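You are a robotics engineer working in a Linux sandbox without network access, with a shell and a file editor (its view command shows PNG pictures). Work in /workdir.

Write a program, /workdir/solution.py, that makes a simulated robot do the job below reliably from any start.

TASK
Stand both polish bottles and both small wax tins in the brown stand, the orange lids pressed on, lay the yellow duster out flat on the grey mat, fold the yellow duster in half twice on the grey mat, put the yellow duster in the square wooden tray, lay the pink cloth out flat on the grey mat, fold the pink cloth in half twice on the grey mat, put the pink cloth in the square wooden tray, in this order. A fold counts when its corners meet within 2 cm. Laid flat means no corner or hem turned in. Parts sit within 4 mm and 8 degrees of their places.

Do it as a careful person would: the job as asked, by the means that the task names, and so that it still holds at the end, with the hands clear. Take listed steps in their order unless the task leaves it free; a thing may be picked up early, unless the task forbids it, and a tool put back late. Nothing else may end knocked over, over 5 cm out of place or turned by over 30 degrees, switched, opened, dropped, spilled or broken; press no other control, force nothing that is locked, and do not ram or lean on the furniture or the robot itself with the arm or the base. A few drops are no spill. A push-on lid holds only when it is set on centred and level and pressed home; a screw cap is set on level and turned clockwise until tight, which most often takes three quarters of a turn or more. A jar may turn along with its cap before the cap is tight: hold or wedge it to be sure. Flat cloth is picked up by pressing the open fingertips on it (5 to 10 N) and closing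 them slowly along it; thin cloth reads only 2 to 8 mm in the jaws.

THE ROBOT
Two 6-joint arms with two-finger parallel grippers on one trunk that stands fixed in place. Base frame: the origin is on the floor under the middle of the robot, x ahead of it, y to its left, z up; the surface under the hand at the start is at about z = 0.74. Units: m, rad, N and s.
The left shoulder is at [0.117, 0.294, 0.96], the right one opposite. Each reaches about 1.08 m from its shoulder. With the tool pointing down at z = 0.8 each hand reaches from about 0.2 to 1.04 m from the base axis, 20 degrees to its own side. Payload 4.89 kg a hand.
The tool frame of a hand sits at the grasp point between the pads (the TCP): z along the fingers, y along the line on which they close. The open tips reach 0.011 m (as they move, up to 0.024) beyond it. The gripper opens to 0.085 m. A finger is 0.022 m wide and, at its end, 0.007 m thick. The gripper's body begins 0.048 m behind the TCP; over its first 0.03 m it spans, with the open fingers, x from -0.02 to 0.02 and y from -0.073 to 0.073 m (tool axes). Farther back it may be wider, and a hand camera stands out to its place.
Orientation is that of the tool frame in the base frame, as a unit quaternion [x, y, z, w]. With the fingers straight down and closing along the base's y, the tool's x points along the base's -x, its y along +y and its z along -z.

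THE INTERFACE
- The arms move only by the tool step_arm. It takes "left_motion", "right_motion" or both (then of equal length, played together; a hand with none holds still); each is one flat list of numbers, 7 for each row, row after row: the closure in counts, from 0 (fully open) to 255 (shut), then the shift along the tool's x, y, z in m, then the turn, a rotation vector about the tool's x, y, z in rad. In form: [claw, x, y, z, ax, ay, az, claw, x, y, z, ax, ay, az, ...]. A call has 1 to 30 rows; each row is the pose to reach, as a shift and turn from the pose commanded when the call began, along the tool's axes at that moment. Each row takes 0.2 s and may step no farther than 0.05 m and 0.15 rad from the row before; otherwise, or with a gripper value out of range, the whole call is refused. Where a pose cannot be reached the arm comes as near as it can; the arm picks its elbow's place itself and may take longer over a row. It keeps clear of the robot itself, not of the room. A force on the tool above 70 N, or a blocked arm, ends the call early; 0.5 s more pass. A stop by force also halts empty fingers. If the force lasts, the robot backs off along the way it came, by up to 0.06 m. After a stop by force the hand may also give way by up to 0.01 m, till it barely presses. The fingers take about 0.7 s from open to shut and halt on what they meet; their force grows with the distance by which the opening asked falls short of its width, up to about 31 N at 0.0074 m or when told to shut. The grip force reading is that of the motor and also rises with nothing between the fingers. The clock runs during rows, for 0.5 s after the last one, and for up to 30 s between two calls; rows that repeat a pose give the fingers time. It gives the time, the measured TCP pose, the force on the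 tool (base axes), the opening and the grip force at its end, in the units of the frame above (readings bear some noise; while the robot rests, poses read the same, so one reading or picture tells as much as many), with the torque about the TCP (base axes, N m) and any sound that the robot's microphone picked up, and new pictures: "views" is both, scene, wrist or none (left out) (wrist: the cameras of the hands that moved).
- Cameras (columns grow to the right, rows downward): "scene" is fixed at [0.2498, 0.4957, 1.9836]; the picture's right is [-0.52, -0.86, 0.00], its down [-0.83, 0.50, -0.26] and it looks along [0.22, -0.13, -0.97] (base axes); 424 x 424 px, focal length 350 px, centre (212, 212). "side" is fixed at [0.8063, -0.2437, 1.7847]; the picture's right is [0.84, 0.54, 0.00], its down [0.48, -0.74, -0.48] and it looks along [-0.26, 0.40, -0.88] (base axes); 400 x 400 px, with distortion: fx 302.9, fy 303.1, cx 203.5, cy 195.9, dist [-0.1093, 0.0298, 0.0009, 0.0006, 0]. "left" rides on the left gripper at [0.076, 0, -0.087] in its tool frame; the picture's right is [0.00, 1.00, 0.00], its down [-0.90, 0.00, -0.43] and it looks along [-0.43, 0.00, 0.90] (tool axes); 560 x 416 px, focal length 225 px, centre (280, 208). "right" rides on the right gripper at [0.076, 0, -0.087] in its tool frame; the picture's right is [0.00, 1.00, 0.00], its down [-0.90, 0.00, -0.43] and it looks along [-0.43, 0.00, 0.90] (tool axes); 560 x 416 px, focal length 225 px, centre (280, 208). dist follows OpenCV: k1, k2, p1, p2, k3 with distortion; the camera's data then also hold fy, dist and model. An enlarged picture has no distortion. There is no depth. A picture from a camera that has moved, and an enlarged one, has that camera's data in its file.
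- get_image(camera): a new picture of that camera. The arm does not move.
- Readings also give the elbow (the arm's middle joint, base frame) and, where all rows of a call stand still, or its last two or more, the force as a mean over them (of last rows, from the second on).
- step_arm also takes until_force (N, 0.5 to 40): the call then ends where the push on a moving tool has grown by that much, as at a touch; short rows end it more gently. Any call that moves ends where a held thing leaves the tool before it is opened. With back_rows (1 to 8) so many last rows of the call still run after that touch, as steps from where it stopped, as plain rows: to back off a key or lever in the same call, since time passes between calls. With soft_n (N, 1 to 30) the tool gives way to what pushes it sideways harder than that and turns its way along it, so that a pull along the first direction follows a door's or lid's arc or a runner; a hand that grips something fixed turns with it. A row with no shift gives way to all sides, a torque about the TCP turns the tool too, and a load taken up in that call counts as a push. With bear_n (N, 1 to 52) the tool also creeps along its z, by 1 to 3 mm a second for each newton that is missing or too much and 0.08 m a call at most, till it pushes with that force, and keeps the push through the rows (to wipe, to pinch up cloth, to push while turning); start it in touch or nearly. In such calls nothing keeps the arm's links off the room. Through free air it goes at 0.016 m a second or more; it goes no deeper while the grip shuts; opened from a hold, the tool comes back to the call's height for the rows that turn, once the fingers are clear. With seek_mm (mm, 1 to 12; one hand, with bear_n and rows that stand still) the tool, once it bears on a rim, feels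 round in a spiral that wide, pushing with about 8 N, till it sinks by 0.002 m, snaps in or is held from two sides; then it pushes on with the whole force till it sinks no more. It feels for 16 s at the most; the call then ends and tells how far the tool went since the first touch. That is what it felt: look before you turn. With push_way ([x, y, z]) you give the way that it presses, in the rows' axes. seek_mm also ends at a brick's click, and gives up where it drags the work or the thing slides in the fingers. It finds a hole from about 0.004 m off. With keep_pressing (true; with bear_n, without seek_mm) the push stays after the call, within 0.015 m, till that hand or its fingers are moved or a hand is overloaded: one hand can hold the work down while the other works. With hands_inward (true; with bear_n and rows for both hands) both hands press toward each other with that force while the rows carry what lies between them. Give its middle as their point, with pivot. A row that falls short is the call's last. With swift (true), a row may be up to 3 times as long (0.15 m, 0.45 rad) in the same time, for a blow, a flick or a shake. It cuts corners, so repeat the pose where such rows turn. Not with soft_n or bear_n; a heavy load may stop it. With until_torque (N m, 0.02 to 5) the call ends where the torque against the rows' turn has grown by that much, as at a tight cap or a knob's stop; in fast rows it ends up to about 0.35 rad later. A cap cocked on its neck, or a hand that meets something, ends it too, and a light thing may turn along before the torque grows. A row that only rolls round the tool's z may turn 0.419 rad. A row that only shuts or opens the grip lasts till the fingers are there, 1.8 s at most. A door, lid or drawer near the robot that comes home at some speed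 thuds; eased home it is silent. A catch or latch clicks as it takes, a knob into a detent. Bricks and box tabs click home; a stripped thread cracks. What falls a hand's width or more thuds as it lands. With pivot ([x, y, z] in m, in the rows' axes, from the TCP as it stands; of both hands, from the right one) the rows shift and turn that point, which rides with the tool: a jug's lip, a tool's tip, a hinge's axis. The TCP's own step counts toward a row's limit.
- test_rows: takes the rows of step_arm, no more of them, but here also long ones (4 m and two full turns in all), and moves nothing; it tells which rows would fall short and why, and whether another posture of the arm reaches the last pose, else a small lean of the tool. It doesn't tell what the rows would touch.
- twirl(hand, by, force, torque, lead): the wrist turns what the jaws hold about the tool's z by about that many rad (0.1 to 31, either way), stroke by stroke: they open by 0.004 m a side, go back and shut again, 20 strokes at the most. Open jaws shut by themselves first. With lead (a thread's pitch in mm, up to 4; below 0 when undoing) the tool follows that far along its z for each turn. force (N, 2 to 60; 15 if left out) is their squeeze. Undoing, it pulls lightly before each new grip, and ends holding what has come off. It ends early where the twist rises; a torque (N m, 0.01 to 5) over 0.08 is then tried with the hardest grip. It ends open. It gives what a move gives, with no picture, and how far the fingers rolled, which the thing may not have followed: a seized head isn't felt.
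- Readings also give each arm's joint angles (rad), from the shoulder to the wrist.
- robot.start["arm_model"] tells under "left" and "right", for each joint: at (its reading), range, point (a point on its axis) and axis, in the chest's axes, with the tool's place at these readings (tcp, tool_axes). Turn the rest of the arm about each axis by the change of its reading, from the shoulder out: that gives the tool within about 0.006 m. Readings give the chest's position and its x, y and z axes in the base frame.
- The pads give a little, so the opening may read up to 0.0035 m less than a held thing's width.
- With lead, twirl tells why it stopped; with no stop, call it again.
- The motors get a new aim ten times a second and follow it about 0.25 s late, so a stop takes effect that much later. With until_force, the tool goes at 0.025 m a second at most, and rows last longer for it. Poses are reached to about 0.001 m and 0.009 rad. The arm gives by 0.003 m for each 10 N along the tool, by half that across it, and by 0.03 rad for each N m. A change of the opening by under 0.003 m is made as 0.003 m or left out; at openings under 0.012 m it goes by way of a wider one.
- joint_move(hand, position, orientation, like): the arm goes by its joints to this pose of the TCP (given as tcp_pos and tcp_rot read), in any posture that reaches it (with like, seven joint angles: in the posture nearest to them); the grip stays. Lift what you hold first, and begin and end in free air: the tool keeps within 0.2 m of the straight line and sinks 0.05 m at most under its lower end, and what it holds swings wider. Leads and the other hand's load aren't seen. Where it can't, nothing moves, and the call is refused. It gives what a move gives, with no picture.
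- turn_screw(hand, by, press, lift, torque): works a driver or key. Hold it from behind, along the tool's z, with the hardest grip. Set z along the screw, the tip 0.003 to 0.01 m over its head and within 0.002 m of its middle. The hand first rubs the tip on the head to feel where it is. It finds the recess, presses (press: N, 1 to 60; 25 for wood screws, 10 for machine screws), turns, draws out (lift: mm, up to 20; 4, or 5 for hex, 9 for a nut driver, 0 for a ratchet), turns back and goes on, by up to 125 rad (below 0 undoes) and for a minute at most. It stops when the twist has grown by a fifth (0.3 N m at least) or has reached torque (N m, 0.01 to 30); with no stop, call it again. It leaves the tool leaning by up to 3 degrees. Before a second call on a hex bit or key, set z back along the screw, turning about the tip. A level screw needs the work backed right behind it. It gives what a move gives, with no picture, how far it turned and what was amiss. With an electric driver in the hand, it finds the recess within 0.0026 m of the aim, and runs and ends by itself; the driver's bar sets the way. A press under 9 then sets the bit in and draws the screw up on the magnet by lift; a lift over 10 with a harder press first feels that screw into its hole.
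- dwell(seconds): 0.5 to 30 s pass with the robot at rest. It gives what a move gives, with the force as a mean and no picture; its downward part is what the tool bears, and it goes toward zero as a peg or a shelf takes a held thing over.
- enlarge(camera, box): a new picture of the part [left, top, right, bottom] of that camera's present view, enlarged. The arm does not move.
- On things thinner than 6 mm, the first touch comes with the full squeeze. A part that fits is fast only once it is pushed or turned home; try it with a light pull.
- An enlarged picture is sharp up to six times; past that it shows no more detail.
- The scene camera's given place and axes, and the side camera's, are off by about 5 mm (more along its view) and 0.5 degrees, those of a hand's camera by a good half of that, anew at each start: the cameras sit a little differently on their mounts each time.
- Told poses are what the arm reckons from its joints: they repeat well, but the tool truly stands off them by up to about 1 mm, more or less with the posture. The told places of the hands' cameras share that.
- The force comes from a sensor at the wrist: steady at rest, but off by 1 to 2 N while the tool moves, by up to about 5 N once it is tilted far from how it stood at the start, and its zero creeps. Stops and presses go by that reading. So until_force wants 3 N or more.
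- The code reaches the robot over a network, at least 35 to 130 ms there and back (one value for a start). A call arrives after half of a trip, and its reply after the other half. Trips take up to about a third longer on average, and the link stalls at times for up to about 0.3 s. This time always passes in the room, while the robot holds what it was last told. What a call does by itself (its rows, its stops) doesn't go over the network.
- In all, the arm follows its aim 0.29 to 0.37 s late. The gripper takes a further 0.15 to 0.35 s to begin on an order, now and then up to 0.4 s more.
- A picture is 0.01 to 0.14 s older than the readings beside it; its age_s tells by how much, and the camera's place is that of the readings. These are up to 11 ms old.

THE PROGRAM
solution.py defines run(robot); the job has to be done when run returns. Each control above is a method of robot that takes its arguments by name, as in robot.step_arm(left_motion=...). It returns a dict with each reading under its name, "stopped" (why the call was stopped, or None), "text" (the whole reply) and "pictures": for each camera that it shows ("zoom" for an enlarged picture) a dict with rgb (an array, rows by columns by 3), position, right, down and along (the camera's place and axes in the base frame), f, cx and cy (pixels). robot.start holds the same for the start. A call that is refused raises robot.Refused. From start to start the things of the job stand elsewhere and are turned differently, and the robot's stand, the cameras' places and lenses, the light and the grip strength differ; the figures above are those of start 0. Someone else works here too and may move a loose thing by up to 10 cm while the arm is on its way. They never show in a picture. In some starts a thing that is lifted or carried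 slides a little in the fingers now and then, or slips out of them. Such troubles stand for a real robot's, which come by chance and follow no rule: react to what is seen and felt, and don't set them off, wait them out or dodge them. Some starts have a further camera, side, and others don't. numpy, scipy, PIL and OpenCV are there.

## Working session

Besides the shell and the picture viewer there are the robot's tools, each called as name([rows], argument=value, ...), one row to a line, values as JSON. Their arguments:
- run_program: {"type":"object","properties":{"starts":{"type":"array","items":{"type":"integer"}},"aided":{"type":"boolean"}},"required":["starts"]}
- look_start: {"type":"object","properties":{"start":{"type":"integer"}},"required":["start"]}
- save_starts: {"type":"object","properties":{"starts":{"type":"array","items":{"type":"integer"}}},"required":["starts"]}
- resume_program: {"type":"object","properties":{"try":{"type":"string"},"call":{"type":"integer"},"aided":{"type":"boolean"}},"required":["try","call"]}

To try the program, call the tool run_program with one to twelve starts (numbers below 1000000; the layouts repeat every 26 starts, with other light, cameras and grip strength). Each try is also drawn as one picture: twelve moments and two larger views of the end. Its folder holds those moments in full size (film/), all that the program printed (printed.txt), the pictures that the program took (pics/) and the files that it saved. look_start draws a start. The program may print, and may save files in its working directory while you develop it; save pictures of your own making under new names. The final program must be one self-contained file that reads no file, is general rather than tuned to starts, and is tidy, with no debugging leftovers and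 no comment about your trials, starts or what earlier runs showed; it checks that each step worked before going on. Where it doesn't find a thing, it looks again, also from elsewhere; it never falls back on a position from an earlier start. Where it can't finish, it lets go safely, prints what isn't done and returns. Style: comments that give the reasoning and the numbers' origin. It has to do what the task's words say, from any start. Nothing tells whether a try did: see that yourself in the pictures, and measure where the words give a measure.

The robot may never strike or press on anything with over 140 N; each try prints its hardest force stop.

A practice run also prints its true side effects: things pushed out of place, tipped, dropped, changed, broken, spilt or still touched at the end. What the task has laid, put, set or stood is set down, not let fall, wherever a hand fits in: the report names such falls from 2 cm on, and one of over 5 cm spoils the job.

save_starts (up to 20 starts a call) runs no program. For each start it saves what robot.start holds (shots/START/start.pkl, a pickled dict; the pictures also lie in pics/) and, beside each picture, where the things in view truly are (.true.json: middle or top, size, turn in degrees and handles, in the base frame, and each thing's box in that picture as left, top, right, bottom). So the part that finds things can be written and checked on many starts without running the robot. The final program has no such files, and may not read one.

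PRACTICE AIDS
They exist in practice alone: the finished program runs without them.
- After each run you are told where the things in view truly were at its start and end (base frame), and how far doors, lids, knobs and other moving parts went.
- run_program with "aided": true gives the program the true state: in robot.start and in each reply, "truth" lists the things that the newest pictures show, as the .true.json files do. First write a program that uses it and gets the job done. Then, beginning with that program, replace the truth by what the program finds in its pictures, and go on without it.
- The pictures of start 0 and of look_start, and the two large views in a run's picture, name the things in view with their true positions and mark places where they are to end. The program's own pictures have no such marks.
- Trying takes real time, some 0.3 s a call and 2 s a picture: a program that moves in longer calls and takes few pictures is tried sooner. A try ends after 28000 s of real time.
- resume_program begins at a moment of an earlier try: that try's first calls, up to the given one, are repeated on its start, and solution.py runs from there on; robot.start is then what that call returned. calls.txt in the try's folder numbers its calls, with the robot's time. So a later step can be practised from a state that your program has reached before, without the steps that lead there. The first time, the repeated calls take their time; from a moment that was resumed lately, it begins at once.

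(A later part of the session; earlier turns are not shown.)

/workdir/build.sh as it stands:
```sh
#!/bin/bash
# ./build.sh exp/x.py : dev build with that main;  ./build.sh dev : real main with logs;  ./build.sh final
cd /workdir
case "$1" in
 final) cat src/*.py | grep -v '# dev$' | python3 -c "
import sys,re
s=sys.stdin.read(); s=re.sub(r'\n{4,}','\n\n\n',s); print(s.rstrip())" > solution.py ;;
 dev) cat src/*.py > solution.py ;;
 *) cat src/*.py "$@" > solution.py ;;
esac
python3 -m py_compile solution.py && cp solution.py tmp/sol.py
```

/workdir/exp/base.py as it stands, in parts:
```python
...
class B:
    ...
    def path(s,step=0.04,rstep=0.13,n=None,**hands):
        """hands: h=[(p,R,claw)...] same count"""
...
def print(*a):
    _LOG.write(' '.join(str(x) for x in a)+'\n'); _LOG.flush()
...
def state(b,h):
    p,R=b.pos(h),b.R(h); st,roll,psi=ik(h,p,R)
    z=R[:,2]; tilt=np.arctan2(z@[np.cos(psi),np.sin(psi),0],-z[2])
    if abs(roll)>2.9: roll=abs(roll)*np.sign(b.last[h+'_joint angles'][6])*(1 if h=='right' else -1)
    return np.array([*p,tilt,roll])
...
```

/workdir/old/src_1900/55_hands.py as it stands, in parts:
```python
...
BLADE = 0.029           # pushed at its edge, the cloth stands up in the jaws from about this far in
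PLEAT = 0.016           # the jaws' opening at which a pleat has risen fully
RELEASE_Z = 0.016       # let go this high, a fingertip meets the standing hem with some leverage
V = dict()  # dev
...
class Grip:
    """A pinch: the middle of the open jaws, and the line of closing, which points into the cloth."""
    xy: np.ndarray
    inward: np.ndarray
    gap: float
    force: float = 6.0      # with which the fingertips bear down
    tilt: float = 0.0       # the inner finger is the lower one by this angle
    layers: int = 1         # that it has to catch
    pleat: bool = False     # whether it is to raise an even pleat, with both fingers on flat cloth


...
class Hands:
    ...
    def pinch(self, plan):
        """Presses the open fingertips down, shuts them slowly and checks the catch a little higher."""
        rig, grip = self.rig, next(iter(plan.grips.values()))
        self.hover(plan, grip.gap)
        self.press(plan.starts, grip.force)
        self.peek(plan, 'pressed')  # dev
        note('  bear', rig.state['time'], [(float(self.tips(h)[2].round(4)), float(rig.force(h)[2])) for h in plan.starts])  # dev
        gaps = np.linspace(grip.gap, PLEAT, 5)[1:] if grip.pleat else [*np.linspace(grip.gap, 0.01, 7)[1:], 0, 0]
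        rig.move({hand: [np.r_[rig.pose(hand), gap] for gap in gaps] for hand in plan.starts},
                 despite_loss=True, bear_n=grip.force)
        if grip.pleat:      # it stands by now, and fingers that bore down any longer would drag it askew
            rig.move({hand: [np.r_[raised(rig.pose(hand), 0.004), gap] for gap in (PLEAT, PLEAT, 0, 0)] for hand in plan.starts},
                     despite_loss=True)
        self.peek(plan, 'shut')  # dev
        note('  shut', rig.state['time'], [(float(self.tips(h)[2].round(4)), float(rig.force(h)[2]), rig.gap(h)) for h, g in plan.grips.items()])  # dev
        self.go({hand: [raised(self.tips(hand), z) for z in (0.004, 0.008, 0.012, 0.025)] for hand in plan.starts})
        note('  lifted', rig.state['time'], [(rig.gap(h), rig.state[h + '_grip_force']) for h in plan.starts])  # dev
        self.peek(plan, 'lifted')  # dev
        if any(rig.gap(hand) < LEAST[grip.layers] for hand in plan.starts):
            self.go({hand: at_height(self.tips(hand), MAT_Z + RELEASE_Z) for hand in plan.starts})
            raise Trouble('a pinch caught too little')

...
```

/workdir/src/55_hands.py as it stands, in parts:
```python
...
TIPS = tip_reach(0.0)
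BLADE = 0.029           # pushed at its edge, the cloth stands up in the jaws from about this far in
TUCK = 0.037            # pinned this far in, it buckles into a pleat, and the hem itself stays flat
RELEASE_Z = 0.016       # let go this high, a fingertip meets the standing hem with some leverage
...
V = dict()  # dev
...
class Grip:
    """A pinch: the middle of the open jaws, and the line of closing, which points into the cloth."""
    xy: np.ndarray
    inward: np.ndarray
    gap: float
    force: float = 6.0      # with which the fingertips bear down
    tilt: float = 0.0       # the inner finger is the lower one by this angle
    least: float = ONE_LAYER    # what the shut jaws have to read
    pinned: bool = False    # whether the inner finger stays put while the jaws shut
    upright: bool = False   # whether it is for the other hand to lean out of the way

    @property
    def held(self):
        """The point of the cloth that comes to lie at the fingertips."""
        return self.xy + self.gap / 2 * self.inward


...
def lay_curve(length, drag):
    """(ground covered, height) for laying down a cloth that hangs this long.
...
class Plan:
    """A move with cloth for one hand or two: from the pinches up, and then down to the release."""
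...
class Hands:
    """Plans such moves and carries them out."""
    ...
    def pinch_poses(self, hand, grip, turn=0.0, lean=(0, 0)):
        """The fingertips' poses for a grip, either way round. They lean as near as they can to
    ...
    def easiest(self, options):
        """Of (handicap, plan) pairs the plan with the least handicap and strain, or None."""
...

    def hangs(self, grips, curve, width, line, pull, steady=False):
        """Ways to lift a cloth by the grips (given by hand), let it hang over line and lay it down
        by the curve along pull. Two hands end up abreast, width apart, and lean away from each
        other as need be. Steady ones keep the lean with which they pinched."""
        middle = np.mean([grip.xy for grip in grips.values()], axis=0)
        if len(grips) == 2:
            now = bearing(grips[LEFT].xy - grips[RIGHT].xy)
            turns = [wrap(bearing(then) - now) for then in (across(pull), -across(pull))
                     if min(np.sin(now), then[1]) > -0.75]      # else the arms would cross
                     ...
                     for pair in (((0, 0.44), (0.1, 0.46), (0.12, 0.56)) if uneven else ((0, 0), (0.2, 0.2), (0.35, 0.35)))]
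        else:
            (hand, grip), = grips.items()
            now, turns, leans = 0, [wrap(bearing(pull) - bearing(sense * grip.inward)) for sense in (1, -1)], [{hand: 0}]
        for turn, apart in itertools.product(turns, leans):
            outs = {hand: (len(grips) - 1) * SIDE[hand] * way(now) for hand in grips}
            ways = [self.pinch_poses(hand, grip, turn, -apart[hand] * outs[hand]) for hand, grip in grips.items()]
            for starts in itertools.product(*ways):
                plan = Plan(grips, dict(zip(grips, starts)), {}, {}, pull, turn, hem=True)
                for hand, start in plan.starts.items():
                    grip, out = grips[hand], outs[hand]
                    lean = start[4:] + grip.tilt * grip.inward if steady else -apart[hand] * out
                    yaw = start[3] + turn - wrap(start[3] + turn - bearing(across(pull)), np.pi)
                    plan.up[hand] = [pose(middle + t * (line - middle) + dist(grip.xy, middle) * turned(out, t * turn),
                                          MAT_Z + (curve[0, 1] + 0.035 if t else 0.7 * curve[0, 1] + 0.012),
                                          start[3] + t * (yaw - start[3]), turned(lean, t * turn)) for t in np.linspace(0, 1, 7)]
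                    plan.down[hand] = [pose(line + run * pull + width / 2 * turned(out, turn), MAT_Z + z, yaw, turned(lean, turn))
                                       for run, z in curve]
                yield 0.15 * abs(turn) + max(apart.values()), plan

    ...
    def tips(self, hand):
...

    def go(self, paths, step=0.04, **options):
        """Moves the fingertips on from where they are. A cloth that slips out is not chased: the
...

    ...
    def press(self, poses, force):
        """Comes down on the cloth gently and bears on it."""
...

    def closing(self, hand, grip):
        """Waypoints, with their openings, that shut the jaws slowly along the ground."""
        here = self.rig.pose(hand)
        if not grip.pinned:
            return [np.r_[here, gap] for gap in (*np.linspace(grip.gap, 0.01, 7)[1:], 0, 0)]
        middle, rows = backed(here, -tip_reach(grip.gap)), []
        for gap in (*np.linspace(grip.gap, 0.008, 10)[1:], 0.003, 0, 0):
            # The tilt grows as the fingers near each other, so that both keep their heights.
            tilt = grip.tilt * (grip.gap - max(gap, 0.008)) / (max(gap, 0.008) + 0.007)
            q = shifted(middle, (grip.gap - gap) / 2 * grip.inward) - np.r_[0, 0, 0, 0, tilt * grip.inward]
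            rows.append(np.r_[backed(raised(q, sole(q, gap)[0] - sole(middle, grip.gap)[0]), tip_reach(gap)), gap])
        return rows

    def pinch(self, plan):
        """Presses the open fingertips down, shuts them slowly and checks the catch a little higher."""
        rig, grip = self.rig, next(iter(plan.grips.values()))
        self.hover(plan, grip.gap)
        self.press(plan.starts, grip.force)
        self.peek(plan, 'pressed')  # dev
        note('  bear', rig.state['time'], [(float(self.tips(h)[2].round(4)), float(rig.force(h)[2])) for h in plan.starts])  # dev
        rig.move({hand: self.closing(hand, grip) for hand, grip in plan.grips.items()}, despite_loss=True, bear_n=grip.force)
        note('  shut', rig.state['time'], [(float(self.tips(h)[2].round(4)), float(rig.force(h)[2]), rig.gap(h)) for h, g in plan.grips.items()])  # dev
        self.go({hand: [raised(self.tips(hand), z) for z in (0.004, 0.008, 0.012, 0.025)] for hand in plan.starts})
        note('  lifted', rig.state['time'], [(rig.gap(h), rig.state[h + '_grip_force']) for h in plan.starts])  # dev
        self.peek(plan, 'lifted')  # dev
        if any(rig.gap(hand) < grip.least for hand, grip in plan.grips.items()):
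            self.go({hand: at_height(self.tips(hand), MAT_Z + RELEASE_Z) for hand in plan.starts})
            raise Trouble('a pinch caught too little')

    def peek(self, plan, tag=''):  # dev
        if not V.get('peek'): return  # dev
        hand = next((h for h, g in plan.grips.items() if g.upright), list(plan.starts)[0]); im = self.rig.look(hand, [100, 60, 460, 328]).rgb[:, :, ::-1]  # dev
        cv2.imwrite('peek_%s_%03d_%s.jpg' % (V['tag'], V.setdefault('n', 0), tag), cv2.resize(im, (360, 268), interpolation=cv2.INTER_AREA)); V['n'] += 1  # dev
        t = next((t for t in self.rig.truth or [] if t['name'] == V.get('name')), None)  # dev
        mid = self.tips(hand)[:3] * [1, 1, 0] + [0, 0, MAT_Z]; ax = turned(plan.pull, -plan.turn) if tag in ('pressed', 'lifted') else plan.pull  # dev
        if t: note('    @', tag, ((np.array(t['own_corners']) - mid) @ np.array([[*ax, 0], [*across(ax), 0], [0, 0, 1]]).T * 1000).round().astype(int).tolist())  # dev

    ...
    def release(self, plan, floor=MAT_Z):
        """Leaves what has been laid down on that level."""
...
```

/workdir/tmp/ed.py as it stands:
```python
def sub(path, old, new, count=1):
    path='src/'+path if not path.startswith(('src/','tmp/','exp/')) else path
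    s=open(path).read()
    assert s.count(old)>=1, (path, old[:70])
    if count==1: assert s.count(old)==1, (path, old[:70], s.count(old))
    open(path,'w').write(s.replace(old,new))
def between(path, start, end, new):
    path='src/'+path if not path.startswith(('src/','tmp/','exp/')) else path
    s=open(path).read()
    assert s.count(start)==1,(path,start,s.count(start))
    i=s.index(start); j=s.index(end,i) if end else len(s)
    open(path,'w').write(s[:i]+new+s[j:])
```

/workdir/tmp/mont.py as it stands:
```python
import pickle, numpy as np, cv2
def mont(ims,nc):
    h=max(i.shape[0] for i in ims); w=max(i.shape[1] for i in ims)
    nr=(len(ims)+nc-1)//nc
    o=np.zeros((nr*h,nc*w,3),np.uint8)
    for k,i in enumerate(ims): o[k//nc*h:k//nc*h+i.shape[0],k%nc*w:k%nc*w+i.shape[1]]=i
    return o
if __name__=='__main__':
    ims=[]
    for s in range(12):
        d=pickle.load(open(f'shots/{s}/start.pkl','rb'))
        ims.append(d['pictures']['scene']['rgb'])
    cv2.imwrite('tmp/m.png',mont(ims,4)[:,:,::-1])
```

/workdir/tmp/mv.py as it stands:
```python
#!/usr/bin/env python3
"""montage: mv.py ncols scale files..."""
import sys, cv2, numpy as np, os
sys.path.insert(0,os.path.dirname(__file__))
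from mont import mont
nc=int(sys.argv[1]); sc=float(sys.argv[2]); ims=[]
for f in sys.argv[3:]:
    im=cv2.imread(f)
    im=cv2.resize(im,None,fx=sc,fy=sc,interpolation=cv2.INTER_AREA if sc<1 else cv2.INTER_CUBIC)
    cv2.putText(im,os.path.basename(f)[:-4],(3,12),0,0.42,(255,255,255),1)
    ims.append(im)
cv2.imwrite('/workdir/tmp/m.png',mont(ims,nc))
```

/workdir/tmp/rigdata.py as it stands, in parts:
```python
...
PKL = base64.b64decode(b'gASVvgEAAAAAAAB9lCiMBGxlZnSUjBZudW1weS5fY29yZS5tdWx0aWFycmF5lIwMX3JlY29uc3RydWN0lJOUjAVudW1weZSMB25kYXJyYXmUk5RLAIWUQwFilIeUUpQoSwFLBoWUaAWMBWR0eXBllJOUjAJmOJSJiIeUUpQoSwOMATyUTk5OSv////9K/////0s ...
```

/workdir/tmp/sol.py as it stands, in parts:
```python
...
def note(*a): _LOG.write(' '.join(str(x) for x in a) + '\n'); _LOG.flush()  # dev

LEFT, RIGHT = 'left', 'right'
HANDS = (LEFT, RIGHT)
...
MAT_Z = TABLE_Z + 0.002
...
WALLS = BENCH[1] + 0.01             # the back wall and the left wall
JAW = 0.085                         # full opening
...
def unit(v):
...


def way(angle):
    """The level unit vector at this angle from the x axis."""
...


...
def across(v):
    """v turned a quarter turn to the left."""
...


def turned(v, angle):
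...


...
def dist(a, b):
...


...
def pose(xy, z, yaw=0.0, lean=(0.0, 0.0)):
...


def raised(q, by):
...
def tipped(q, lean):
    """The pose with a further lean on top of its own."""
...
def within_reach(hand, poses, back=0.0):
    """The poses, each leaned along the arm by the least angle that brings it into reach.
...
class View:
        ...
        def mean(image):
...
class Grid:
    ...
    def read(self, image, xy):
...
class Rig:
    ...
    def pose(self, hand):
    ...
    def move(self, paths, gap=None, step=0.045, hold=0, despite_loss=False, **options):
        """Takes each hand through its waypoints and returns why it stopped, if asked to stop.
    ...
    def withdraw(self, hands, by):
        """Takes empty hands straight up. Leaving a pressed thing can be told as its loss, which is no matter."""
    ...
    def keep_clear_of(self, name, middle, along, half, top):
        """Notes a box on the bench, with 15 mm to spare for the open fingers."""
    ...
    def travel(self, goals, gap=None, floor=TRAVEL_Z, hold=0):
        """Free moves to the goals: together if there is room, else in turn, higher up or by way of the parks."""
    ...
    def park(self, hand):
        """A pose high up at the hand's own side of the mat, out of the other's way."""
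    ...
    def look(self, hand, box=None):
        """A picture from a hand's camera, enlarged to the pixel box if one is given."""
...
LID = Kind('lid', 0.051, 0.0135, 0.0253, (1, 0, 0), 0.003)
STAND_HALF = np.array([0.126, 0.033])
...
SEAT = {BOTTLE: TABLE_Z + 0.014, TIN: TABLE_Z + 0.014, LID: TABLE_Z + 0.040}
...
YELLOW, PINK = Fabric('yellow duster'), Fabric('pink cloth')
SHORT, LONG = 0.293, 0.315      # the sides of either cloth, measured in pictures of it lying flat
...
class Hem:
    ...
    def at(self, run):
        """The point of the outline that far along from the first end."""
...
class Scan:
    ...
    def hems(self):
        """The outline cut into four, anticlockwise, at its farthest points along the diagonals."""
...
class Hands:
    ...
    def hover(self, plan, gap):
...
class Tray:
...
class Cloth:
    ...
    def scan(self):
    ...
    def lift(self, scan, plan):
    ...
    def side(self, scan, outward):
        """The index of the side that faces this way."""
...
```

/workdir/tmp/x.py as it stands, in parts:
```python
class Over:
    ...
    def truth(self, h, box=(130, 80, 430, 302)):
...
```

```bash
cd /workdir; cp -r src old/src_2030; cat tmp/mkd.py; cat > tmp/e1.py <<'E'
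from ed import *
f='src/55_hands.py'
sub(f,"TUCK = 0.037 ","PLEAT = 0.016           # the jaws' opening at which a pleat has risen fully\nTUCK = 0.037 ")
sub(f,"    upright: bool = False","    pleat: bool = False     # whether it is to raise an even pleat, with both fingers on flat cloth\n    upright: bool = False")
sub(f,"def hangs(self, grips, curve, width, line, pull, steady=False):","def hangs(self, grips, curve, width, line, pull, steady=False, tip=0.0):")
sub(f,"plan = Plan(grips, dict(zip(grips, starts)), {}, {}, pull, turn, hem=True)","plan = Plan(grips, dict(zip(grips, starts)), {}, {}, pull, turn, hem=not any(grip.pleat for grip in grips.values()))")
sub(f,"""                    plan.down[hand] = [pose(line + run * pull + width / 2 * turned(out, turn), MAT_Z + z, yaw, turned(lean, turn))
                                       for run, z in curve]""","""                    plan.down[hand] = [tipped(pose(line + run * pull + width / 2 * turned(out, turn), MAT_Z + z, yaw, turned(lean, turn)),
                                              -tip * (1 if z > 0.04 else 0.5) * pull) for run, z in curve]""")
sub(f,"""        rig.move({hand: self.closing(hand, grip) for hand, grip in plan.grips.items()}, despite_loss=True, bear_n=grip.force)
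""","""        rig.move({hand: self.closing(hand, grip) for hand, grip in plan.grips.items()}, despite_loss=True, bear_n=grip.force)
        if grip.pleat:      # it stands by now, and fingers that bore down any longer would drag it askew
            rig.move({hand: [np.r_[raised(rig.pose(hand), 0.001 + 0.0005 * grip.force), gap] for gap in (PLEAT, PLEAT, 0, 0)]
                      for hand in plan.starts}, despite_loss=True)
""")
sub(f,"""        if not grip.pinned:
""","""        if grip.pleat:
            return [np.r_[here, gap] for gap in np.linspace(grip.gap, PLEAT, 5)[1:]]
        if not grip.pinned:
""")
E
PYTHONPATH=tmp python3 tmp/e1.py
cat > exp/lab2.py <<'E'


class Lab:
    def __init__(self, robot, pkl, fabric, place):
        self.rig = rig = Rig(robot)
        rig.mount, rig.grey, rig.mat = pickle.loads(pkl)
        rig.corner = rig.mat + WALLS
        for h in HANDS: rig.opening[h] = min(JAW, rig.gap(h))
        st = rig.mat + [-0.015, -0.411]
        rig.keep_clear_of('stand', st, way(np.pi / 2), STAND_HALF, SEAT[LID] + LID.height)
        self.hands = Hands(rig); self.tray = Tray(rig); self.tray.along = way(np.pi / 2)
        self.c = Cloth(rig, self.hands, self.tray, fabric); self.c.place = np.array(place)

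    def corners(self, hand, tag=None):
        im = self.rig.look(hand, [130, 90, 430, 312]).rgb[:, :, ::-1]
        if tag: cv2.imwrite('snap_%s.jpg' % tag, cv2.resize(im, (360, 268), interpolation=cv2.INTER_AREA))
        t = next((t for t in self.rig.truth or [] if t['name'] == self.c.fabric.name), None)
        return np.array(t['own_corners'])

    def pleat(self, scan, grips, length, quarters, site, tips=(1.1, 0.9, 0.6, 0), drags=(0.11, 0.08)):
        c, hands = self.c, self.hands
        for tip in tips:
            def options():
                for k, drag in itertools.product(quarters, drags):
                    pull, curve = way(k * np.pi / 2), lay_curve(length / 2 - 0.018, drag)
                    line = c.line(curve, pull, site - drag / 2 * pull)
                    sets = [dict(zip(HANDS, o)) for o in (grips, grips[::-1])] if len(grips) == 2 else [{h: grips[0]} for h in HANDS]
                    for gs in sets:
                        for handicap, plan in hands.hangs(gs, curve, dist(grips[0].xy, grips[-1].xy), line, pull, tip=tip):
                            yield handicap + 8 * (0.11 - drag), plan
            plan = hands.easiest(options())
            if plan: break
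        note('PLEAT', 'tip', tip, plan.pull.round(2), round(plan.turn, 2), {h: q[3:].round(2) for h, q in plan.starts.items()})
        return plan

    def do(self, scan, plan):
        c, hands = self.c, self.hands
        V['peek'] = True
        c.lift(scan, plan); hands.peek(plan, 'up')
        hands.go({hand: path[:3] for hand, path in plan.down.items()}, 0.015)
        hands.go({hand: path[3:] for hand, path in plan.down.items()}, 0.03)
        hands.release(plan)
        c.place = np.mean([p[-1][:2] for p in plan.down.values()], axis=0) - 0.06 * plan.pull
        c.open_side = -plan.pull

    def fold1(self, scan, gap=0.046, inset=0.014):
        k = int(scan.hems[1].length + scan.hems[3].length > scan.hems[0].length + scan.hems[2].length)
        grips = [Grip(hem.at(hem.length / 2) + inset * hem.inward, hem.along, gap, pleat=True) for hem in scan.hems[k::2]]
        plan = self.pleat(scan, grips, LONG, (1, 3), self.c.strip_site)
        cs = np.array(self.c.truth['own_corners'])
        self.below = (cs[:, :2] - scan.middle) @ turned(plan.pull, -plan.turn) > 0
        self.do(scan, plan)
        return plan
E
cat > exp/k1.py <<'E'


def run(robot):
    lab = Lab(robot, PKL, YELLOW, (0.667, 0.155)); c, rig, hands = lab.c, lab.rig, lab.hands
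    lab.fold1(c.scan()); scan = c.scan()
    cs = np.array(c.truth['own_corners'])
    free = scan.hems[c.side(scan, c.open_side)]; ax = free.along
    order = sorted(range(4), key=lambda i: ((cs[i, :2] - scan.middle) @ ax > 0, lab.below[i]))
    note('order (top, bottom, top, bottom)', order)
    hand = LEFT
    rig.travel({RIGHT: rig.park(RIGHT)}, JAW)
    rows = [-6, 4, -2, 6, -4, 2, 0, -5, 5, -3, 3, -1, 1]
    for n, (force, gap, lean, steps) in enumerate(P):
        mid = cs[:, :2].mean(axis=0) + 0.075 * free.inward
        grip = Grip(mid + rows[n % 13] * 0.01465 * ax, ax, gap, force)
        q = hands.pinch_poses(hand, grip, 0, lean * free.inward)[0]
        rig.travel({hand: within_reach(hand, raised(q, 0.035), TIPS)}, gap, floor=0.79)
        hands.press({hand: q}, force)
        a = lab.corners(hand); z = hands.tips(hand)[2]
        rig.move({hand: [np.r_[rig.pose(hand), g] for g in np.linspace(gap, gap - 0.024, steps + 1)[1:]]}, despite_loss=True, bear_n=force)
        b = lab.corners(hand, '%02d' % n); g = rig.gap(hand)
        rig.move({hand: [np.r_[rig.pose(hand), g] for g in np.linspace(gap - 0.024, gap + 0.004, 5)[1:]]}, despite_loss=True, bear_n=force)
        rig.withdraw([hand], 0.04)
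        cs = lab.corners(hand)
        f = lambda x: (((x - a)[order, :2] @ ax) * 1000 * [1, 1, -1, -1]).round().astype(int).tolist()
        note('T', n, 'row', rows[n % 13], 'F', force, 'gap', gap, 'lean', lean, 'steps', steps, 'z %.4f g %.4f' % (z, g), f(b), f(cs))
    c.scan()
E
cat > tmp/go3.sh <<'E'
#!/bin/bash
cd /workdir; (cat exp/lab2.py $1; echo "P = $2"; python3 -c "print('PKL =', open('runs/${3:-063_start157}/rig.pkl','rb').read())") > tmp/x.py; ./build.sh tmp/x.py
E
chmod +x tmp/go3.sh; tmp/go3.sh exp/k1.py "[(6,.04,0,4),(6,.052,0,4),(15,.04,0,4),(15,.052,0,4),(3,.04,0,4),(3,.052,0,4),(26,.052,0,4),(6,.052,.3,4),(15,.052,.3,4),(6,.052,0,1),(6,.052,0,8),(6,.08,0,4),(15,.08,0,4),(6,.04,0,4),(6,.052,0,4),(15,.04,0,4),(15,.052,0,4),(26,.04,0,4)]"
```

```text
"""mkd.py run_dir exp/x.py : builds solution.py from src + lab + rig data + x"""
import sys,subprocess,pickle,base64
raw=open(f'runs/{sys.argv[1]}/rig.pkl','rb').read()
open('tmp/rigdata.py','w').write('\nimport base64\nPKL = base64.b64decode(%r)\n'%base64.b64encode(raw))
subprocess.run(['./build.sh','exp/lab.py','tmp/rigdata.py',sys.argv[2]])
```

resume_program(try="063_start157", call=106, aided=true)

```text
start 157: the program ran to its end; ended at 511 s after 216 calls; force stops 0; side effects: none; picture: runs/064_start157/film.png
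truly, at the start (base frame, m): small wax tin middle [0.49, -0.154, 0.758], turned -113.0 degrees; polish bottle middle [0.591, -0.221, 0.783], turned 154.0 degrees; small wax tin middle [0.478, -0.073, 0.758], turned -165.0 degrees; polish bottle middle [0.575, -0.33, 0.783], turned -5.0 degrees; orange tin lid middle [0.567, -0.112, 0.747], turned -169.0 degrees; orange tin lid middle [0.643, -0.133, 0.747], turned -80.0 degrees; yellow duster middle [0.531, 0.687, 0.758], its own corners [[0.51, 0.57, 0.741], [0.57, 0.651, 0.741], [0.497, 0.799, 0.749], [0.545, 0.599, 0.75]], 20% lying open; grey mat top [0.755, 0.205, 0.742], turned -90.0 degrees; cloth tray top [0.936, -0.217, 0.747], turned -91.0 degrees; pink cloth middle [0.806, 0.578, 0.761], its own corners [[0.834, 0.679, 0.741], [0.806, 0.602, 0.741], [0.798, 0.528, 0.781], [0.788, 0.659, 0.742]], 24% lying open; brown polish stand middle [0.74, -0.206, 0.755], turned -90.0 degrees
truly, at the end (base frame, m): small wax tin middle [0.49, -0.154, 0.758], turned -113.0 degrees; polish bottle middle [0.591, -0.221, 0.783], turned 154.0 degrees; small wax tin middle [0.478, -0.073, 0.758], turned -165.0 degrees; polish bottle middle [0.575, -0.33, 0.783], turned -5.0 degrees; orange tin lid middle [0.567, -0.112, 0.747], turned -169.0 degrees; orange tin lid middle [0.643, -0.133, 0.747], turned -80.0 degrees; yellow duster middle [0.647, 0.185, 0.747], its own corners [[0.783, 0.115, 0.754], [0.528, 0.114, 0.743], [0.526, 0.115, 0.743], [0.773, 0.114, 0.75]], 43% lying open; grey mat top [0.755, 0.205, 0.742], turned -90.0 degrees; cloth tray top [0.936, -0.217, 0.747], turned -91.0 degrees; pink cloth middle [0.806, 0.578, 0.761], its own corners [[0.834, 0.679, 0.741], [0.806, 0.602, 0.741], [0.798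, 0.528, 0.781], [0.788, 0.659, 0.742]], 24% lying open; brown polish stand middle [0.74, -0.206, 0.755], turned -90.0 degrees; orange t-shirt middle [0.705, -0.544, 0.752], its own corners (two of the hem, then the upper outer ends) [[0.511, -0.541, 0.745], [0.507, -0.554, 0.765], [0.659, -0.626, 0.759], [0.654, -0.464, 0.759]], the middle of its top edge [0.815, -0.558, 0.759], 37% lying open; square wooden tray middle [0.936, -0.217, 0.757], turned -91.0 degrees
```

```bash
cd /workdir; grep -E "^T|scan|PLEAT|order|@" runs/064_start157/log.txt | cut -c1-220
```

```text
scan y 1 223.1 491 area 0.0919 open 1.00 e1 294 e2 430 [0.98, 0.52, 0.88, 0.93] [[0.813, 0.312, 0.743], [0.522, 0.307, 0.743], [0.519, -0.002, 0.743], [0.813, 0.002, 0.747]]
PLEAT tip 1.1 [0. 1.] -0.01 {'left': array([0.01, 0.  , 0.  ]), 'right': array([-0.01,  0.  ,  0.  ])}
    @ pressed [[154, -14, 1], [153, 277, 1], [-156, 284, 1], [-156, -10, 5]]
    @ lifted [[135, -12, 1], [133, 276, 1], [-139, 282, 1], [-135, -12, 5]]
    @ up [[9, -13, 58], [8, 273, 58], [12, 279, 55], [0, -12, 59]]
    @ laid [[-140, -13, 9], [-138, 280, 5], [-136, 285, 5], [-135, -10, 11]]
scan y 2 271.6 636 area 0.0469 open 0.54 e1 6 e2 297 [0.31, 1.0, 0.92, 0.49] [[0.798, 0.11, 0.751], [0.506, 0.112, 0.747], [0.501, 0.114, 0.747], [0.795, 0.115, 0.753]]
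order (top, bottom, top, bottom) [2, 1, 3, 0]
T 0 row -6 F 6 gap 0.04 lean 0 steps 4 z 0.7421 g 0.0156 [0, 0, 10, 7] [-3, -2, 9, 6]
T 1 row 4 F 6 gap 0.052 lean 0 steps 4 z 0.7401 g 0.0272 [7, 7, 9, 9] [1, 1, -2, -2]
T 2 row -2 F 15 gap 0.04 lean 0 steps 4 z 0.7418 g 0.0152 [10, 6, 7, 3] [4, 1, 5, 1]
T 3 row 6 F 15 gap 0.052 lean 0 steps 4 z 0.7398 g 0.0279 [7, 6, -3, -1] [4, 3, -2, -2]
T 4 row -4 F 3 gap 0.04 lean 0 steps 4 z 0.7424 g 0.0148 [11, 11, 6, 6] [4, 4, 4, 4]
T 5 row 2 F 3 gap 0.052 lean 0 steps 4 z 0.7404 g 0.0268 [3, 3, 9, 10] [1, 1, 4, 4]
T 6 row 0 F 26 gap 0.052 lean 0 steps 4 z 0.7395 g 0.0279 [6, 6, 8, 8] [7, 7, 9, 9]
T 7 row -5 F 6 gap 0.052 lean 0.3 steps 4 z 0.7397 g 0.0268 [4, 4, 0, 0] [0, 0, 0, 0]
T 8 row 5 F 15 gap 0.052 lean 0.3 steps 4 z 0.7399 g 0.0276 [0, 0, 1, 0] [0, 0, -1, -1]
T 9 row -3 F 6 gap 0.052 lean 0 steps 1 z 0.7405 g 0.0276 [8, 8, 10, 10] [-1, -1, 3, 4]
T 10 row 3 F 6 gap 0.052 lean 0 steps 8 z 0.7401 g 0.0276 [7, 7, 10, 9] [4, 4, 0, 0]
T 11 row -1 F 6 gap 0.08 lean 0 steps 4 z 0.7320 g 0.0553 [10, 10, 9, 8] [-1, -1, 6, 6]
T 12 row 1 F 15 gap 0.08 lean 0 steps 4 z 0.7313 g 0.0584 [10, 10, 11, 11] [-5, -5, -2, -1]
T 13 row -6 F 6 gap 0.04 lean 0 steps 4 z 0.7425 g 0.0148 [4, 1, 0, 0] [0, -2, 0, 0]
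T 14 row 4 F 6 gap 0.052 lean 0 steps 4 z 0.7402 g 0.0264 [0, 1, 3, 3] [0, 0, -1, -1]
T 15 row -2 F 15 gap 0.04 lean 0 steps 4 z 0.7431 g 0.0152 [15, 15, 6, 6] [0, 0, 2, 2]
T 16 row 6 F 15 gap 0.052 lean 0 steps 4 z 0.7401 g 0.0248 [0, 0, -3, -5] [0, 0, -2, -3]
T 17 row -4 F 26 gap 0.04 lean 0 steps 4 z 0.7413 g 0.0160 [19, 20, 0, 0] [13, 14, -2, -2]
scan y 3 510.9 1391 area 0.0386 open 0.43 e1 11 e2 257 [0.3, 1.0, 1.0, 0.59] [[0.783, 0.115, 0.754], [0.528, 0.114, 0.743], [0.526, 0.115, 0.743], [0.773, 0.114, 0.75]]
```

```bash
cd /workdir; python3 tmp/mv.py 6 0.85 runs/064_start157/snap_0*.jpg runs/064_start157/snap_1[01].jpg runs/064_start157/peek*; ls runs/03[1-6]*/ | grep -v pkl | head -50; grep -l "0.054\|54" exp/*.py
```

```text
runs/031_start29/:
calls.txt
film
film.png
log.txt
pics
printed.txt
scan_y01.png
solution.py

runs/032_start29/:
calls.txt
film
film.png
log.txt
pics
printed.txt
scan_y01.png
scan_y02.png
solution.py

runs/033_start29/:
calls.txt
film
film.png
log.txt
pics
printed.txt
scan_y01.png
scan_y02.png
scan_y03.png
scan_y04.png
scan_y05.png
scan_y06.png
solution.py

runs/034_start29/:
calls.txt
film
film.png
log.txt
pics
printed.txt
snap_00.png
snap_01.png
snap_02.png
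snap_03.png
snap_04.png
snap_05.png
snap_06.png
```

View /workdir/tmp/m.png

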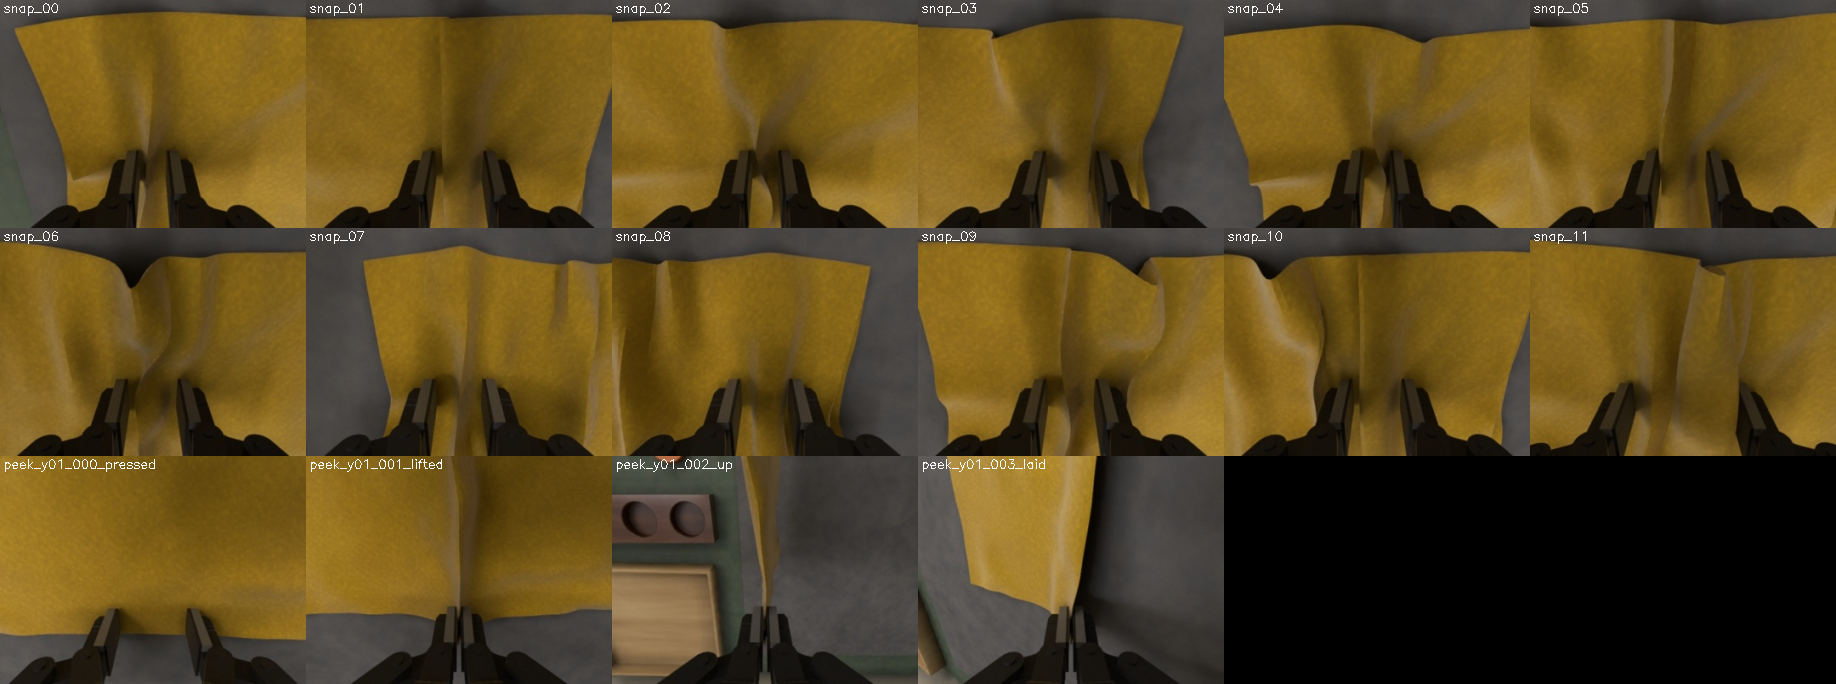

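```bash
cd /workdir; grep -n " 27[01]\.[0-9] s" runs/064_start157/calls.txt; cat > tmp/e1.py <<'E'
from ed import *
f='src/55_hands.py'
sub(f,"    pleat: bool = False     # whether it is to raise an even pleat, with both fingers on flat cloth","    pleat: float = 0.0      # with both fingers on flat cloth: the opening at which the pleat stands")
sub(f,"for gap in (PLEAT, PLEAT, 0, 0)]","for gap in (grip.pleat, grip.pleat, grip.pleat / 2, 0, 0)]")
sub(f,"np.linspace(grip.gap, PLEAT, 5)","np.linspace(grip.gap, grip.pleat, 6)")
sub(f,"        if grip.pleat:      # it stands","        if grip.pleat: self.peek(plan, 'risen')  # dev\n        if grip.pleat:      # it stands")
sub(f,"if tag in ('pressed', 'lifted')","if tag in ('pressed', 'risen', 'lifted')")
sub('exp/lab2.py',"pleat=True","pleat=PLEAT")
E
PYTHONPATH=tmp python3 tmp/e1.py
cat > exp/k2.py <<'E'


def run(robot):
    lab = Lab(robot, PKL, YELLOW, (0.65, 0.19)); c, rig, hands = lab.c, lab.rig, lab.hands
    c.open_side = np.array([0, -1.0]); V['tag'] = 'a'
    t = np.array([[0.798, 0.11], [0.501, 0.114]]); mid = t.mean(axis=0); along = unit(t[0] - t[1]); inward = across(along)
    mid = mid + P.get('off', 0) * along
    grips = [Grip(mid + (0.157 - P['closed']) * inward + P.get('skew', 0) * along, along, P['gap'], P['F'], pleat=P['stop']),
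             Grip(mid + P['open'] * inward, along, P['gap'], P['F'], pleat=P['stop'], upright=False)]
    plan = lab.pleat(None, grips, SHORT, (2,), c.packet_site, tips=P.get('tips', (1.1, 0.9, 0.6, 0)))
    c.show = lambda *a: None
    note('P', P)
    lab.do(None, plan)
    cs = lab.corners(LEFT, 'end'); d = np.linalg.norm(cs[:, None] - cs, axis=2); d2 = np.linalg.norm(cs[:, None, :2] - cs[:, :2], axis=2)
    note('END', ((cs - [*cs[:, :2].mean(axis=0), MAT_Z]) * 1000).round().astype(int).tolist(), 'E2 %.0f xy %.0f' % (d.max() * 1000, d2.max() * 1000))
E
tmp/go3.sh exp/k2.py "dict(gap=.056,F=6,stop=.028,closed=.03,open=.018)"
```

```text
145:145 271.6 s step_arm
146:146 271.7 s enlarge
```

resume_program(try="064_start157", call=146, aided=true)

```text
start 157: the program ran to its end; ended at 309 s after 18 calls; force stops 0; side effects: none; picture: runs/065_start157/film.png
truly, at the start (base frame, m): small wax tin middle [0.49, -0.154, 0.758], turned -113.0 degrees; polish bottle middle [0.591, -0.221, 0.783], turned 154.0 degrees; small wax tin middle [0.478, -0.073, 0.758], turned -165.0 degrees; polish bottle middle [0.575, -0.33, 0.783], turned -5.0 degrees; orange tin lid middle [0.567, -0.112, 0.747], turned -169.0 degrees; orange tin lid middle [0.643, -0.133, 0.747], turned -80.0 degrees; yellow duster middle [0.531, 0.687, 0.758], its own corners [[0.51, 0.57, 0.741], [0.57, 0.651, 0.741], [0.497, 0.799, 0.749], [0.545, 0.599, 0.75]], 20% lying open; grey mat top [0.755, 0.205, 0.742], turned -90.0 degrees; cloth tray top [0.936, -0.217, 0.747], turned -91.0 degrees; pink cloth middle [0.806, 0.578, 0.761], its own corners [[0.834, 0.679, 0.741], [0.806, 0.602, 0.741], [0.798, 0.528, 0.781], [0.788, 0.659, 0.742]], 24% lying open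; brown polish stand middle [0.74, -0.206, 0.755], turned -90.0 degrees
truly, at the end (base frame, m): small wax tin middle [0.49, -0.154, 0.758], turned -113.0 degrees; polish bottle middle [0.591, -0.221, 0.783], turned 154.0 degrees; small wax tin middle [0.478, -0.073, 0.758], turned -165.0 degrees; polish bottle middle [0.575, -0.33, 0.783], turned -5.0 degrees; orange tin lid middle [0.567, -0.112, 0.747], turned -169.0 degrees; orange tin lid middle [0.643, -0.133, 0.747], turned -80.0 degrees; yellow duster middle [0.581, 0.073, 0.747], its own corners [[0.679, 0.026, 0.751], [0.649, 0.002, 0.743], [0.645, -0.004, 0.744], [0.65, 0.004, 0.753]], 28% lying open; grey mat top [0.755, 0.205, 0.742], turned -90.0 degrees; cloth tray top [0.936, -0.217, 0.747], turned -91.0 degrees; pink cloth middle [0.806, 0.578, 0.761], its own corners [[0.834, 0.679, 0.741], [0.806, 0.602, 0.741], [0.798, 0.528, 0.781], [0.788, 0.659, 0.742]], 24% lying open; brown polish stand middle [0.74, -0.206, 0.755], turned -90.0 degrees
```

```bash
cd /workdir; grep -vE "plans|travel" runs/065_start157/log.txt | cut -c1-220; python3 tmp/mv.py 6 0.85 runs/065_start157/peek* runs/065_start157/snap*
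```

```text
PLEAT tip 1.1 [-1.  0.] 0.01 {'left': array([-1.58, -0.  , -0.35]), 'right': array([1.56, 0.  , 0.35])}
P {'gap': 0.056, 'F': 6, 'stop': 0.028, 'closed': 0.03, 'open': 0.018}
    @ pressed [[-148, 126, 9], [144, 128, 5], [150, 127, 5], [-145, 121, 11]]
  bear 280.9 [(0.7395, 3.34), (0.7406, 4.18)]
    @ risen [[-137, 124, 10], [128, 131, 4], [133, 129, 4], [-130, 122, 10]]
  shut 294.4 [(0.7451, 2.7, 0.0052), (0.7471, 4.04, 0.0036)]
  lifted 295.9 [(0.0052, 4.7), (0.0032, 33.5)]
    @ lifted [[-131, 115, 12], [106, 131, 4], [107, 133, 5], [-114, 120, 6]]
    @ up [[-10, 104, 42], [9, 120, 69], [11, 123, 67], [-9, 118, 69]]
  laid 305.8 [0.0036, 0.0029]
    @ laid [[-148, 96, 9], [-118, 120, 1], [-113, 126, 2], [-119, 118, 11]]
END [[23, 19, 9], [-7, -5, 1], [-11, -11, 2], [-6, -3, 11]] E2 46 xy 45
```

View /workdir/tmp/m.png

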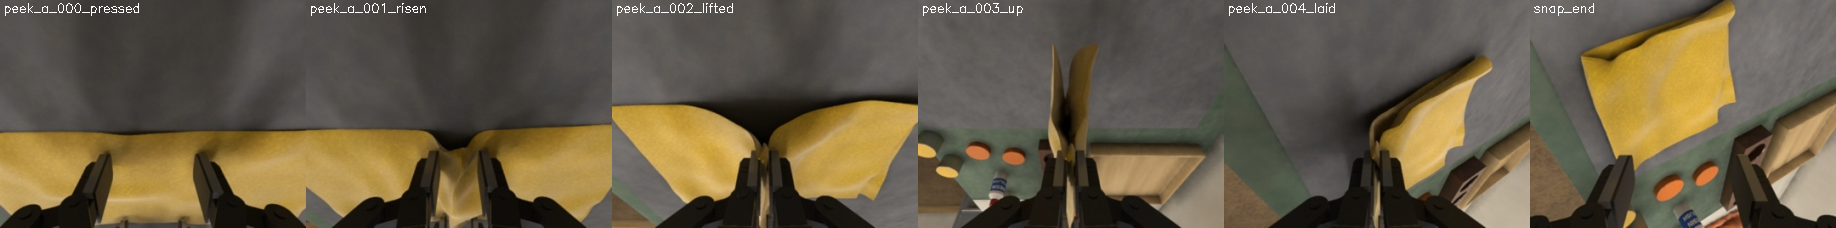

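```bash
cd /workdir; cat > exp/k3.py <<'E'


def pinch2(self, plan):
    rig = self.rig; hands = list(plan.starts); F = P['F']
    self.hover(plan, P['strokes'][0][0])
    for n, (a, b) in enumerate(P['strokes']):
        if n:
            rig.move({h: [np.r_[raised(rig.pose(h), 0.009), g] for g in (rig.opening[h], a, a)] for h in hands}, despite_loss=True)
        self.press(plan.starts, F)
        if n: self.peek(plan, 'pressed')
        rig.move({h: [np.r_[rig.pose(h), g] for g in np.linspace(a, b, 5)[1:]] for h in hands}, despite_loss=True, bear_n=F)
        self.peek(plan, 'risen')
    if b:
        rig.move({h: [np.r_[raised(rig.pose(h), P.get('ease', 0.004)), g] for g in (b, b, b / 2, 0, 0)] for h in hands}, despite_loss=True)
    note('  shut', [(float(self.tips(h)[2].round(4)), rig.gap(h)) for h in hands])
    self.go({hand: [raised(self.tips(hand), z) for z in (0.004, 0.008, 0.012, 0.025)] for hand in hands})
    note('  lifted', [(rig.gap(h), rig.state[h + '_grip_force']) for h in hands])
    self.peek(plan, 'lifted')
Hands.pinch = pinch2


def run(robot):
    lab = Lab(robot, PKL, YELLOW, (0.65, 0.19)); c, rig, hands = lab.c, lab.rig, lab.hands
    c.open_side = np.array([0, -1.0]); V['tag'] = 'a'
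    t = np.array([[0.798, 0.11], [0.501, 0.114]]); mid = t.mean(axis=0); along = unit(t[0] - t[1]); inward = across(along)
    mid = mid + P.get('off', 0) * along; gap = P['strokes'][0][0]
    grips = [Grip(mid + (0.157 - P['closed']) * inward + P.get('skew', 0) * along, along, gap, P['F'], pleat=1),
             Grip(mid + P['open'] * inward, along, gap, P['F'], pleat=1)]
    plan = lab.pleat(None, grips, SHORT, (2,), c.packet_site, tips=P.get('tips', (1.1, 0.9, 0.6, 0)))
    plan.grips[RIGHT].upright = True
    c.show = lambda *a: None
    note('P', P)
    lab.do(None, plan)
    cs = lab.corners(RIGHT, 'end'); d = np.linalg.norm(cs[:, None] - cs, axis=2); d2 = np.linalg.norm(cs[:, None, :2] - cs[:, :2], axis=2)
    note('END', ((cs - [*cs[:, :2].mean(axis=0), MAT_Z]) * 1000).round().astype(int).tolist(), 'E2 %.0f xy %.0f' % (d.max() * 1000, d2.max() * 1000))
E
tmp/go3.sh exp/k3.py "dict(strokes=[(.044,.028),(.050,.016)],F=6,closed=.03,open=.018)"
```

```text
(no output)
```

resume_program(try="064_start157", call=146, aided=true)

```text
start 157: the program ran to its end; ended at 314 s after 23 calls; force stops 0; side effects: none; picture: runs/066_start157/film.png
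truly, at the start (base frame, m): small wax tin middle [0.49, -0.154, 0.758], turned -113.0 degrees; polish bottle middle [0.591, -0.221, 0.783], turned 154.0 degrees; small wax tin middle [0.478, -0.073, 0.758], turned -165.0 degrees; polish bottle middle [0.575, -0.33, 0.783], turned -5.0 degrees; orange tin lid middle [0.567, -0.112, 0.747], turned -169.0 degrees; orange tin lid middle [0.643, -0.133, 0.747], turned -80.0 degrees; yellow duster middle [0.531, 0.687, 0.758], its own corners [[0.51, 0.57, 0.741], [0.57, 0.651, 0.741], [0.497, 0.799, 0.749], [0.545, 0.599, 0.75]], 20% lying open; grey mat top [0.755, 0.205, 0.742], turned -90.0 degrees; cloth tray top [0.936, -0.217, 0.747], turned -91.0 degrees; pink cloth middle [0.806, 0.578, 0.761], its own corners [[0.834, 0.679, 0.741], [0.806, 0.602, 0.741], [0.798, 0.528, 0.781], [0.788, 0.659, 0.742]], 24% lying open; brown polish stand middle [0.74, -0.206, 0.755], turned -90.0 degrees
truly, at the end (base frame, m): small wax tin middle [0.49, -0.154, 0.758], turned -113.0 degrees; polish bottle middle [0.591, -0.221, 0.783], turned 154.0 degrees; small wax tin middle [0.478, -0.073, 0.758], turned -165.0 degrees; polish bottle middle [0.575, -0.33, 0.783], turned -5.0 degrees; orange tin lid middle [0.567, -0.112, 0.747], turned -169.0 degrees; orange tin lid middle [0.643, -0.133, 0.747], turned -80.0 degrees; yellow duster middle [0.58, 0.071, 0.747], its own corners [[0.669, 0.015, 0.751], [0.644, -0.007, 0.743], [0.635, -0.01, 0.745], [0.649, 0.0, 0.753]], 27% lying open; grey mat top [0.755, 0.205, 0.742], turned -90.0 degrees; cloth tray top [0.936, -0.217, 0.747], turned -91.0 degrees; pink cloth middle [0.806, 0.578, 0.761], its own corners [[0.834, 0.679, 0.741], [0.806, 0.602, 0.741], [0.798,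 0.528, 0.781], [0.788, 0.659, 0.742]], 24% lying open; brown polish stand middle [0.74, -0.206, 0.755], turned -90.0 degrees
```

```bash
cd /workdir; tmp/go3.sh exp/k3.py "dict(strokes=[(.080,0)],F=6,closed=.03,open=.018)"
```

```text
(no output)
```

resume_program(try="064_start157", call=146, aided=true)

```text
start 157: the program ran to its end; ended at 310 s after 16 calls; force stops 0; side effects: none; picture: runs/067_start157/film.png
truly, at the start (base frame, m): small wax tin middle [0.49, -0.154, 0.758], turned -113.0 degrees; polish bottle middle [0.591, -0.221, 0.783], turned 154.0 degrees; small wax tin middle [0.478, -0.073, 0.758], turned -165.0 degrees; polish bottle middle [0.575, -0.33, 0.783], turned -5.0 degrees; orange tin lid middle [0.567, -0.112, 0.747], turned -169.0 degrees; orange tin lid middle [0.643, -0.133, 0.747], turned -80.0 degrees; yellow duster middle [0.531, 0.687, 0.758], its own corners [[0.51, 0.57, 0.741], [0.57, 0.651, 0.741], [0.497, 0.799, 0.749], [0.545, 0.599, 0.75]], 20% lying open; grey mat top [0.755, 0.205, 0.742], turned -90.0 degrees; cloth tray top [0.936, -0.217, 0.747], turned -91.0 degrees; pink cloth middle [0.806, 0.578, 0.761], its own corners [[0.834, 0.679, 0.741], [0.806, 0.602, 0.741], [0.798, 0.528, 0.781], [0.788, 0.659, 0.742]], 24% lying open; brown polish stand middle [0.74, -0.206, 0.755], turned -90.0 degrees
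truly, at the end (base frame, m): small wax tin middle [0.49, -0.154, 0.758], turned -113.0 degrees; polish bottle middle [0.591, -0.221, 0.783], turned 154.0 degrees; small wax tin middle [0.478, -0.073, 0.758], turned -165.0 degrees; polish bottle middle [0.575, -0.33, 0.783], turned -5.0 degrees; orange tin lid middle [0.567, -0.112, 0.747], turned -169.0 degrees; orange tin lid middle [0.643, -0.133, 0.747], turned -80.0 degrees; yellow duster middle [0.574, 0.068, 0.747], its own corners [[0.649, -0.001, 0.759], [0.647, -0.005, 0.743], [0.629, -0.011, 0.746], [0.632, -0.01, 0.755]], 26% lying open; grey mat top [0.755, 0.205, 0.742], turned -90.0 degrees; cloth tray top [0.936, -0.217, 0.747], turned -91.0 degrees; pink cloth middle [0.806, 0.578, 0.761], its own corners [[0.834, 0.679, 0.741], [0.806, 0.602, 0.741], [0.798, 0.528, 0.781], [0.788, 0.659, 0.742]], 24% lying open; brown polish stand middle [0.74, -0.206, 0.755], turned -90.0 degrees
```

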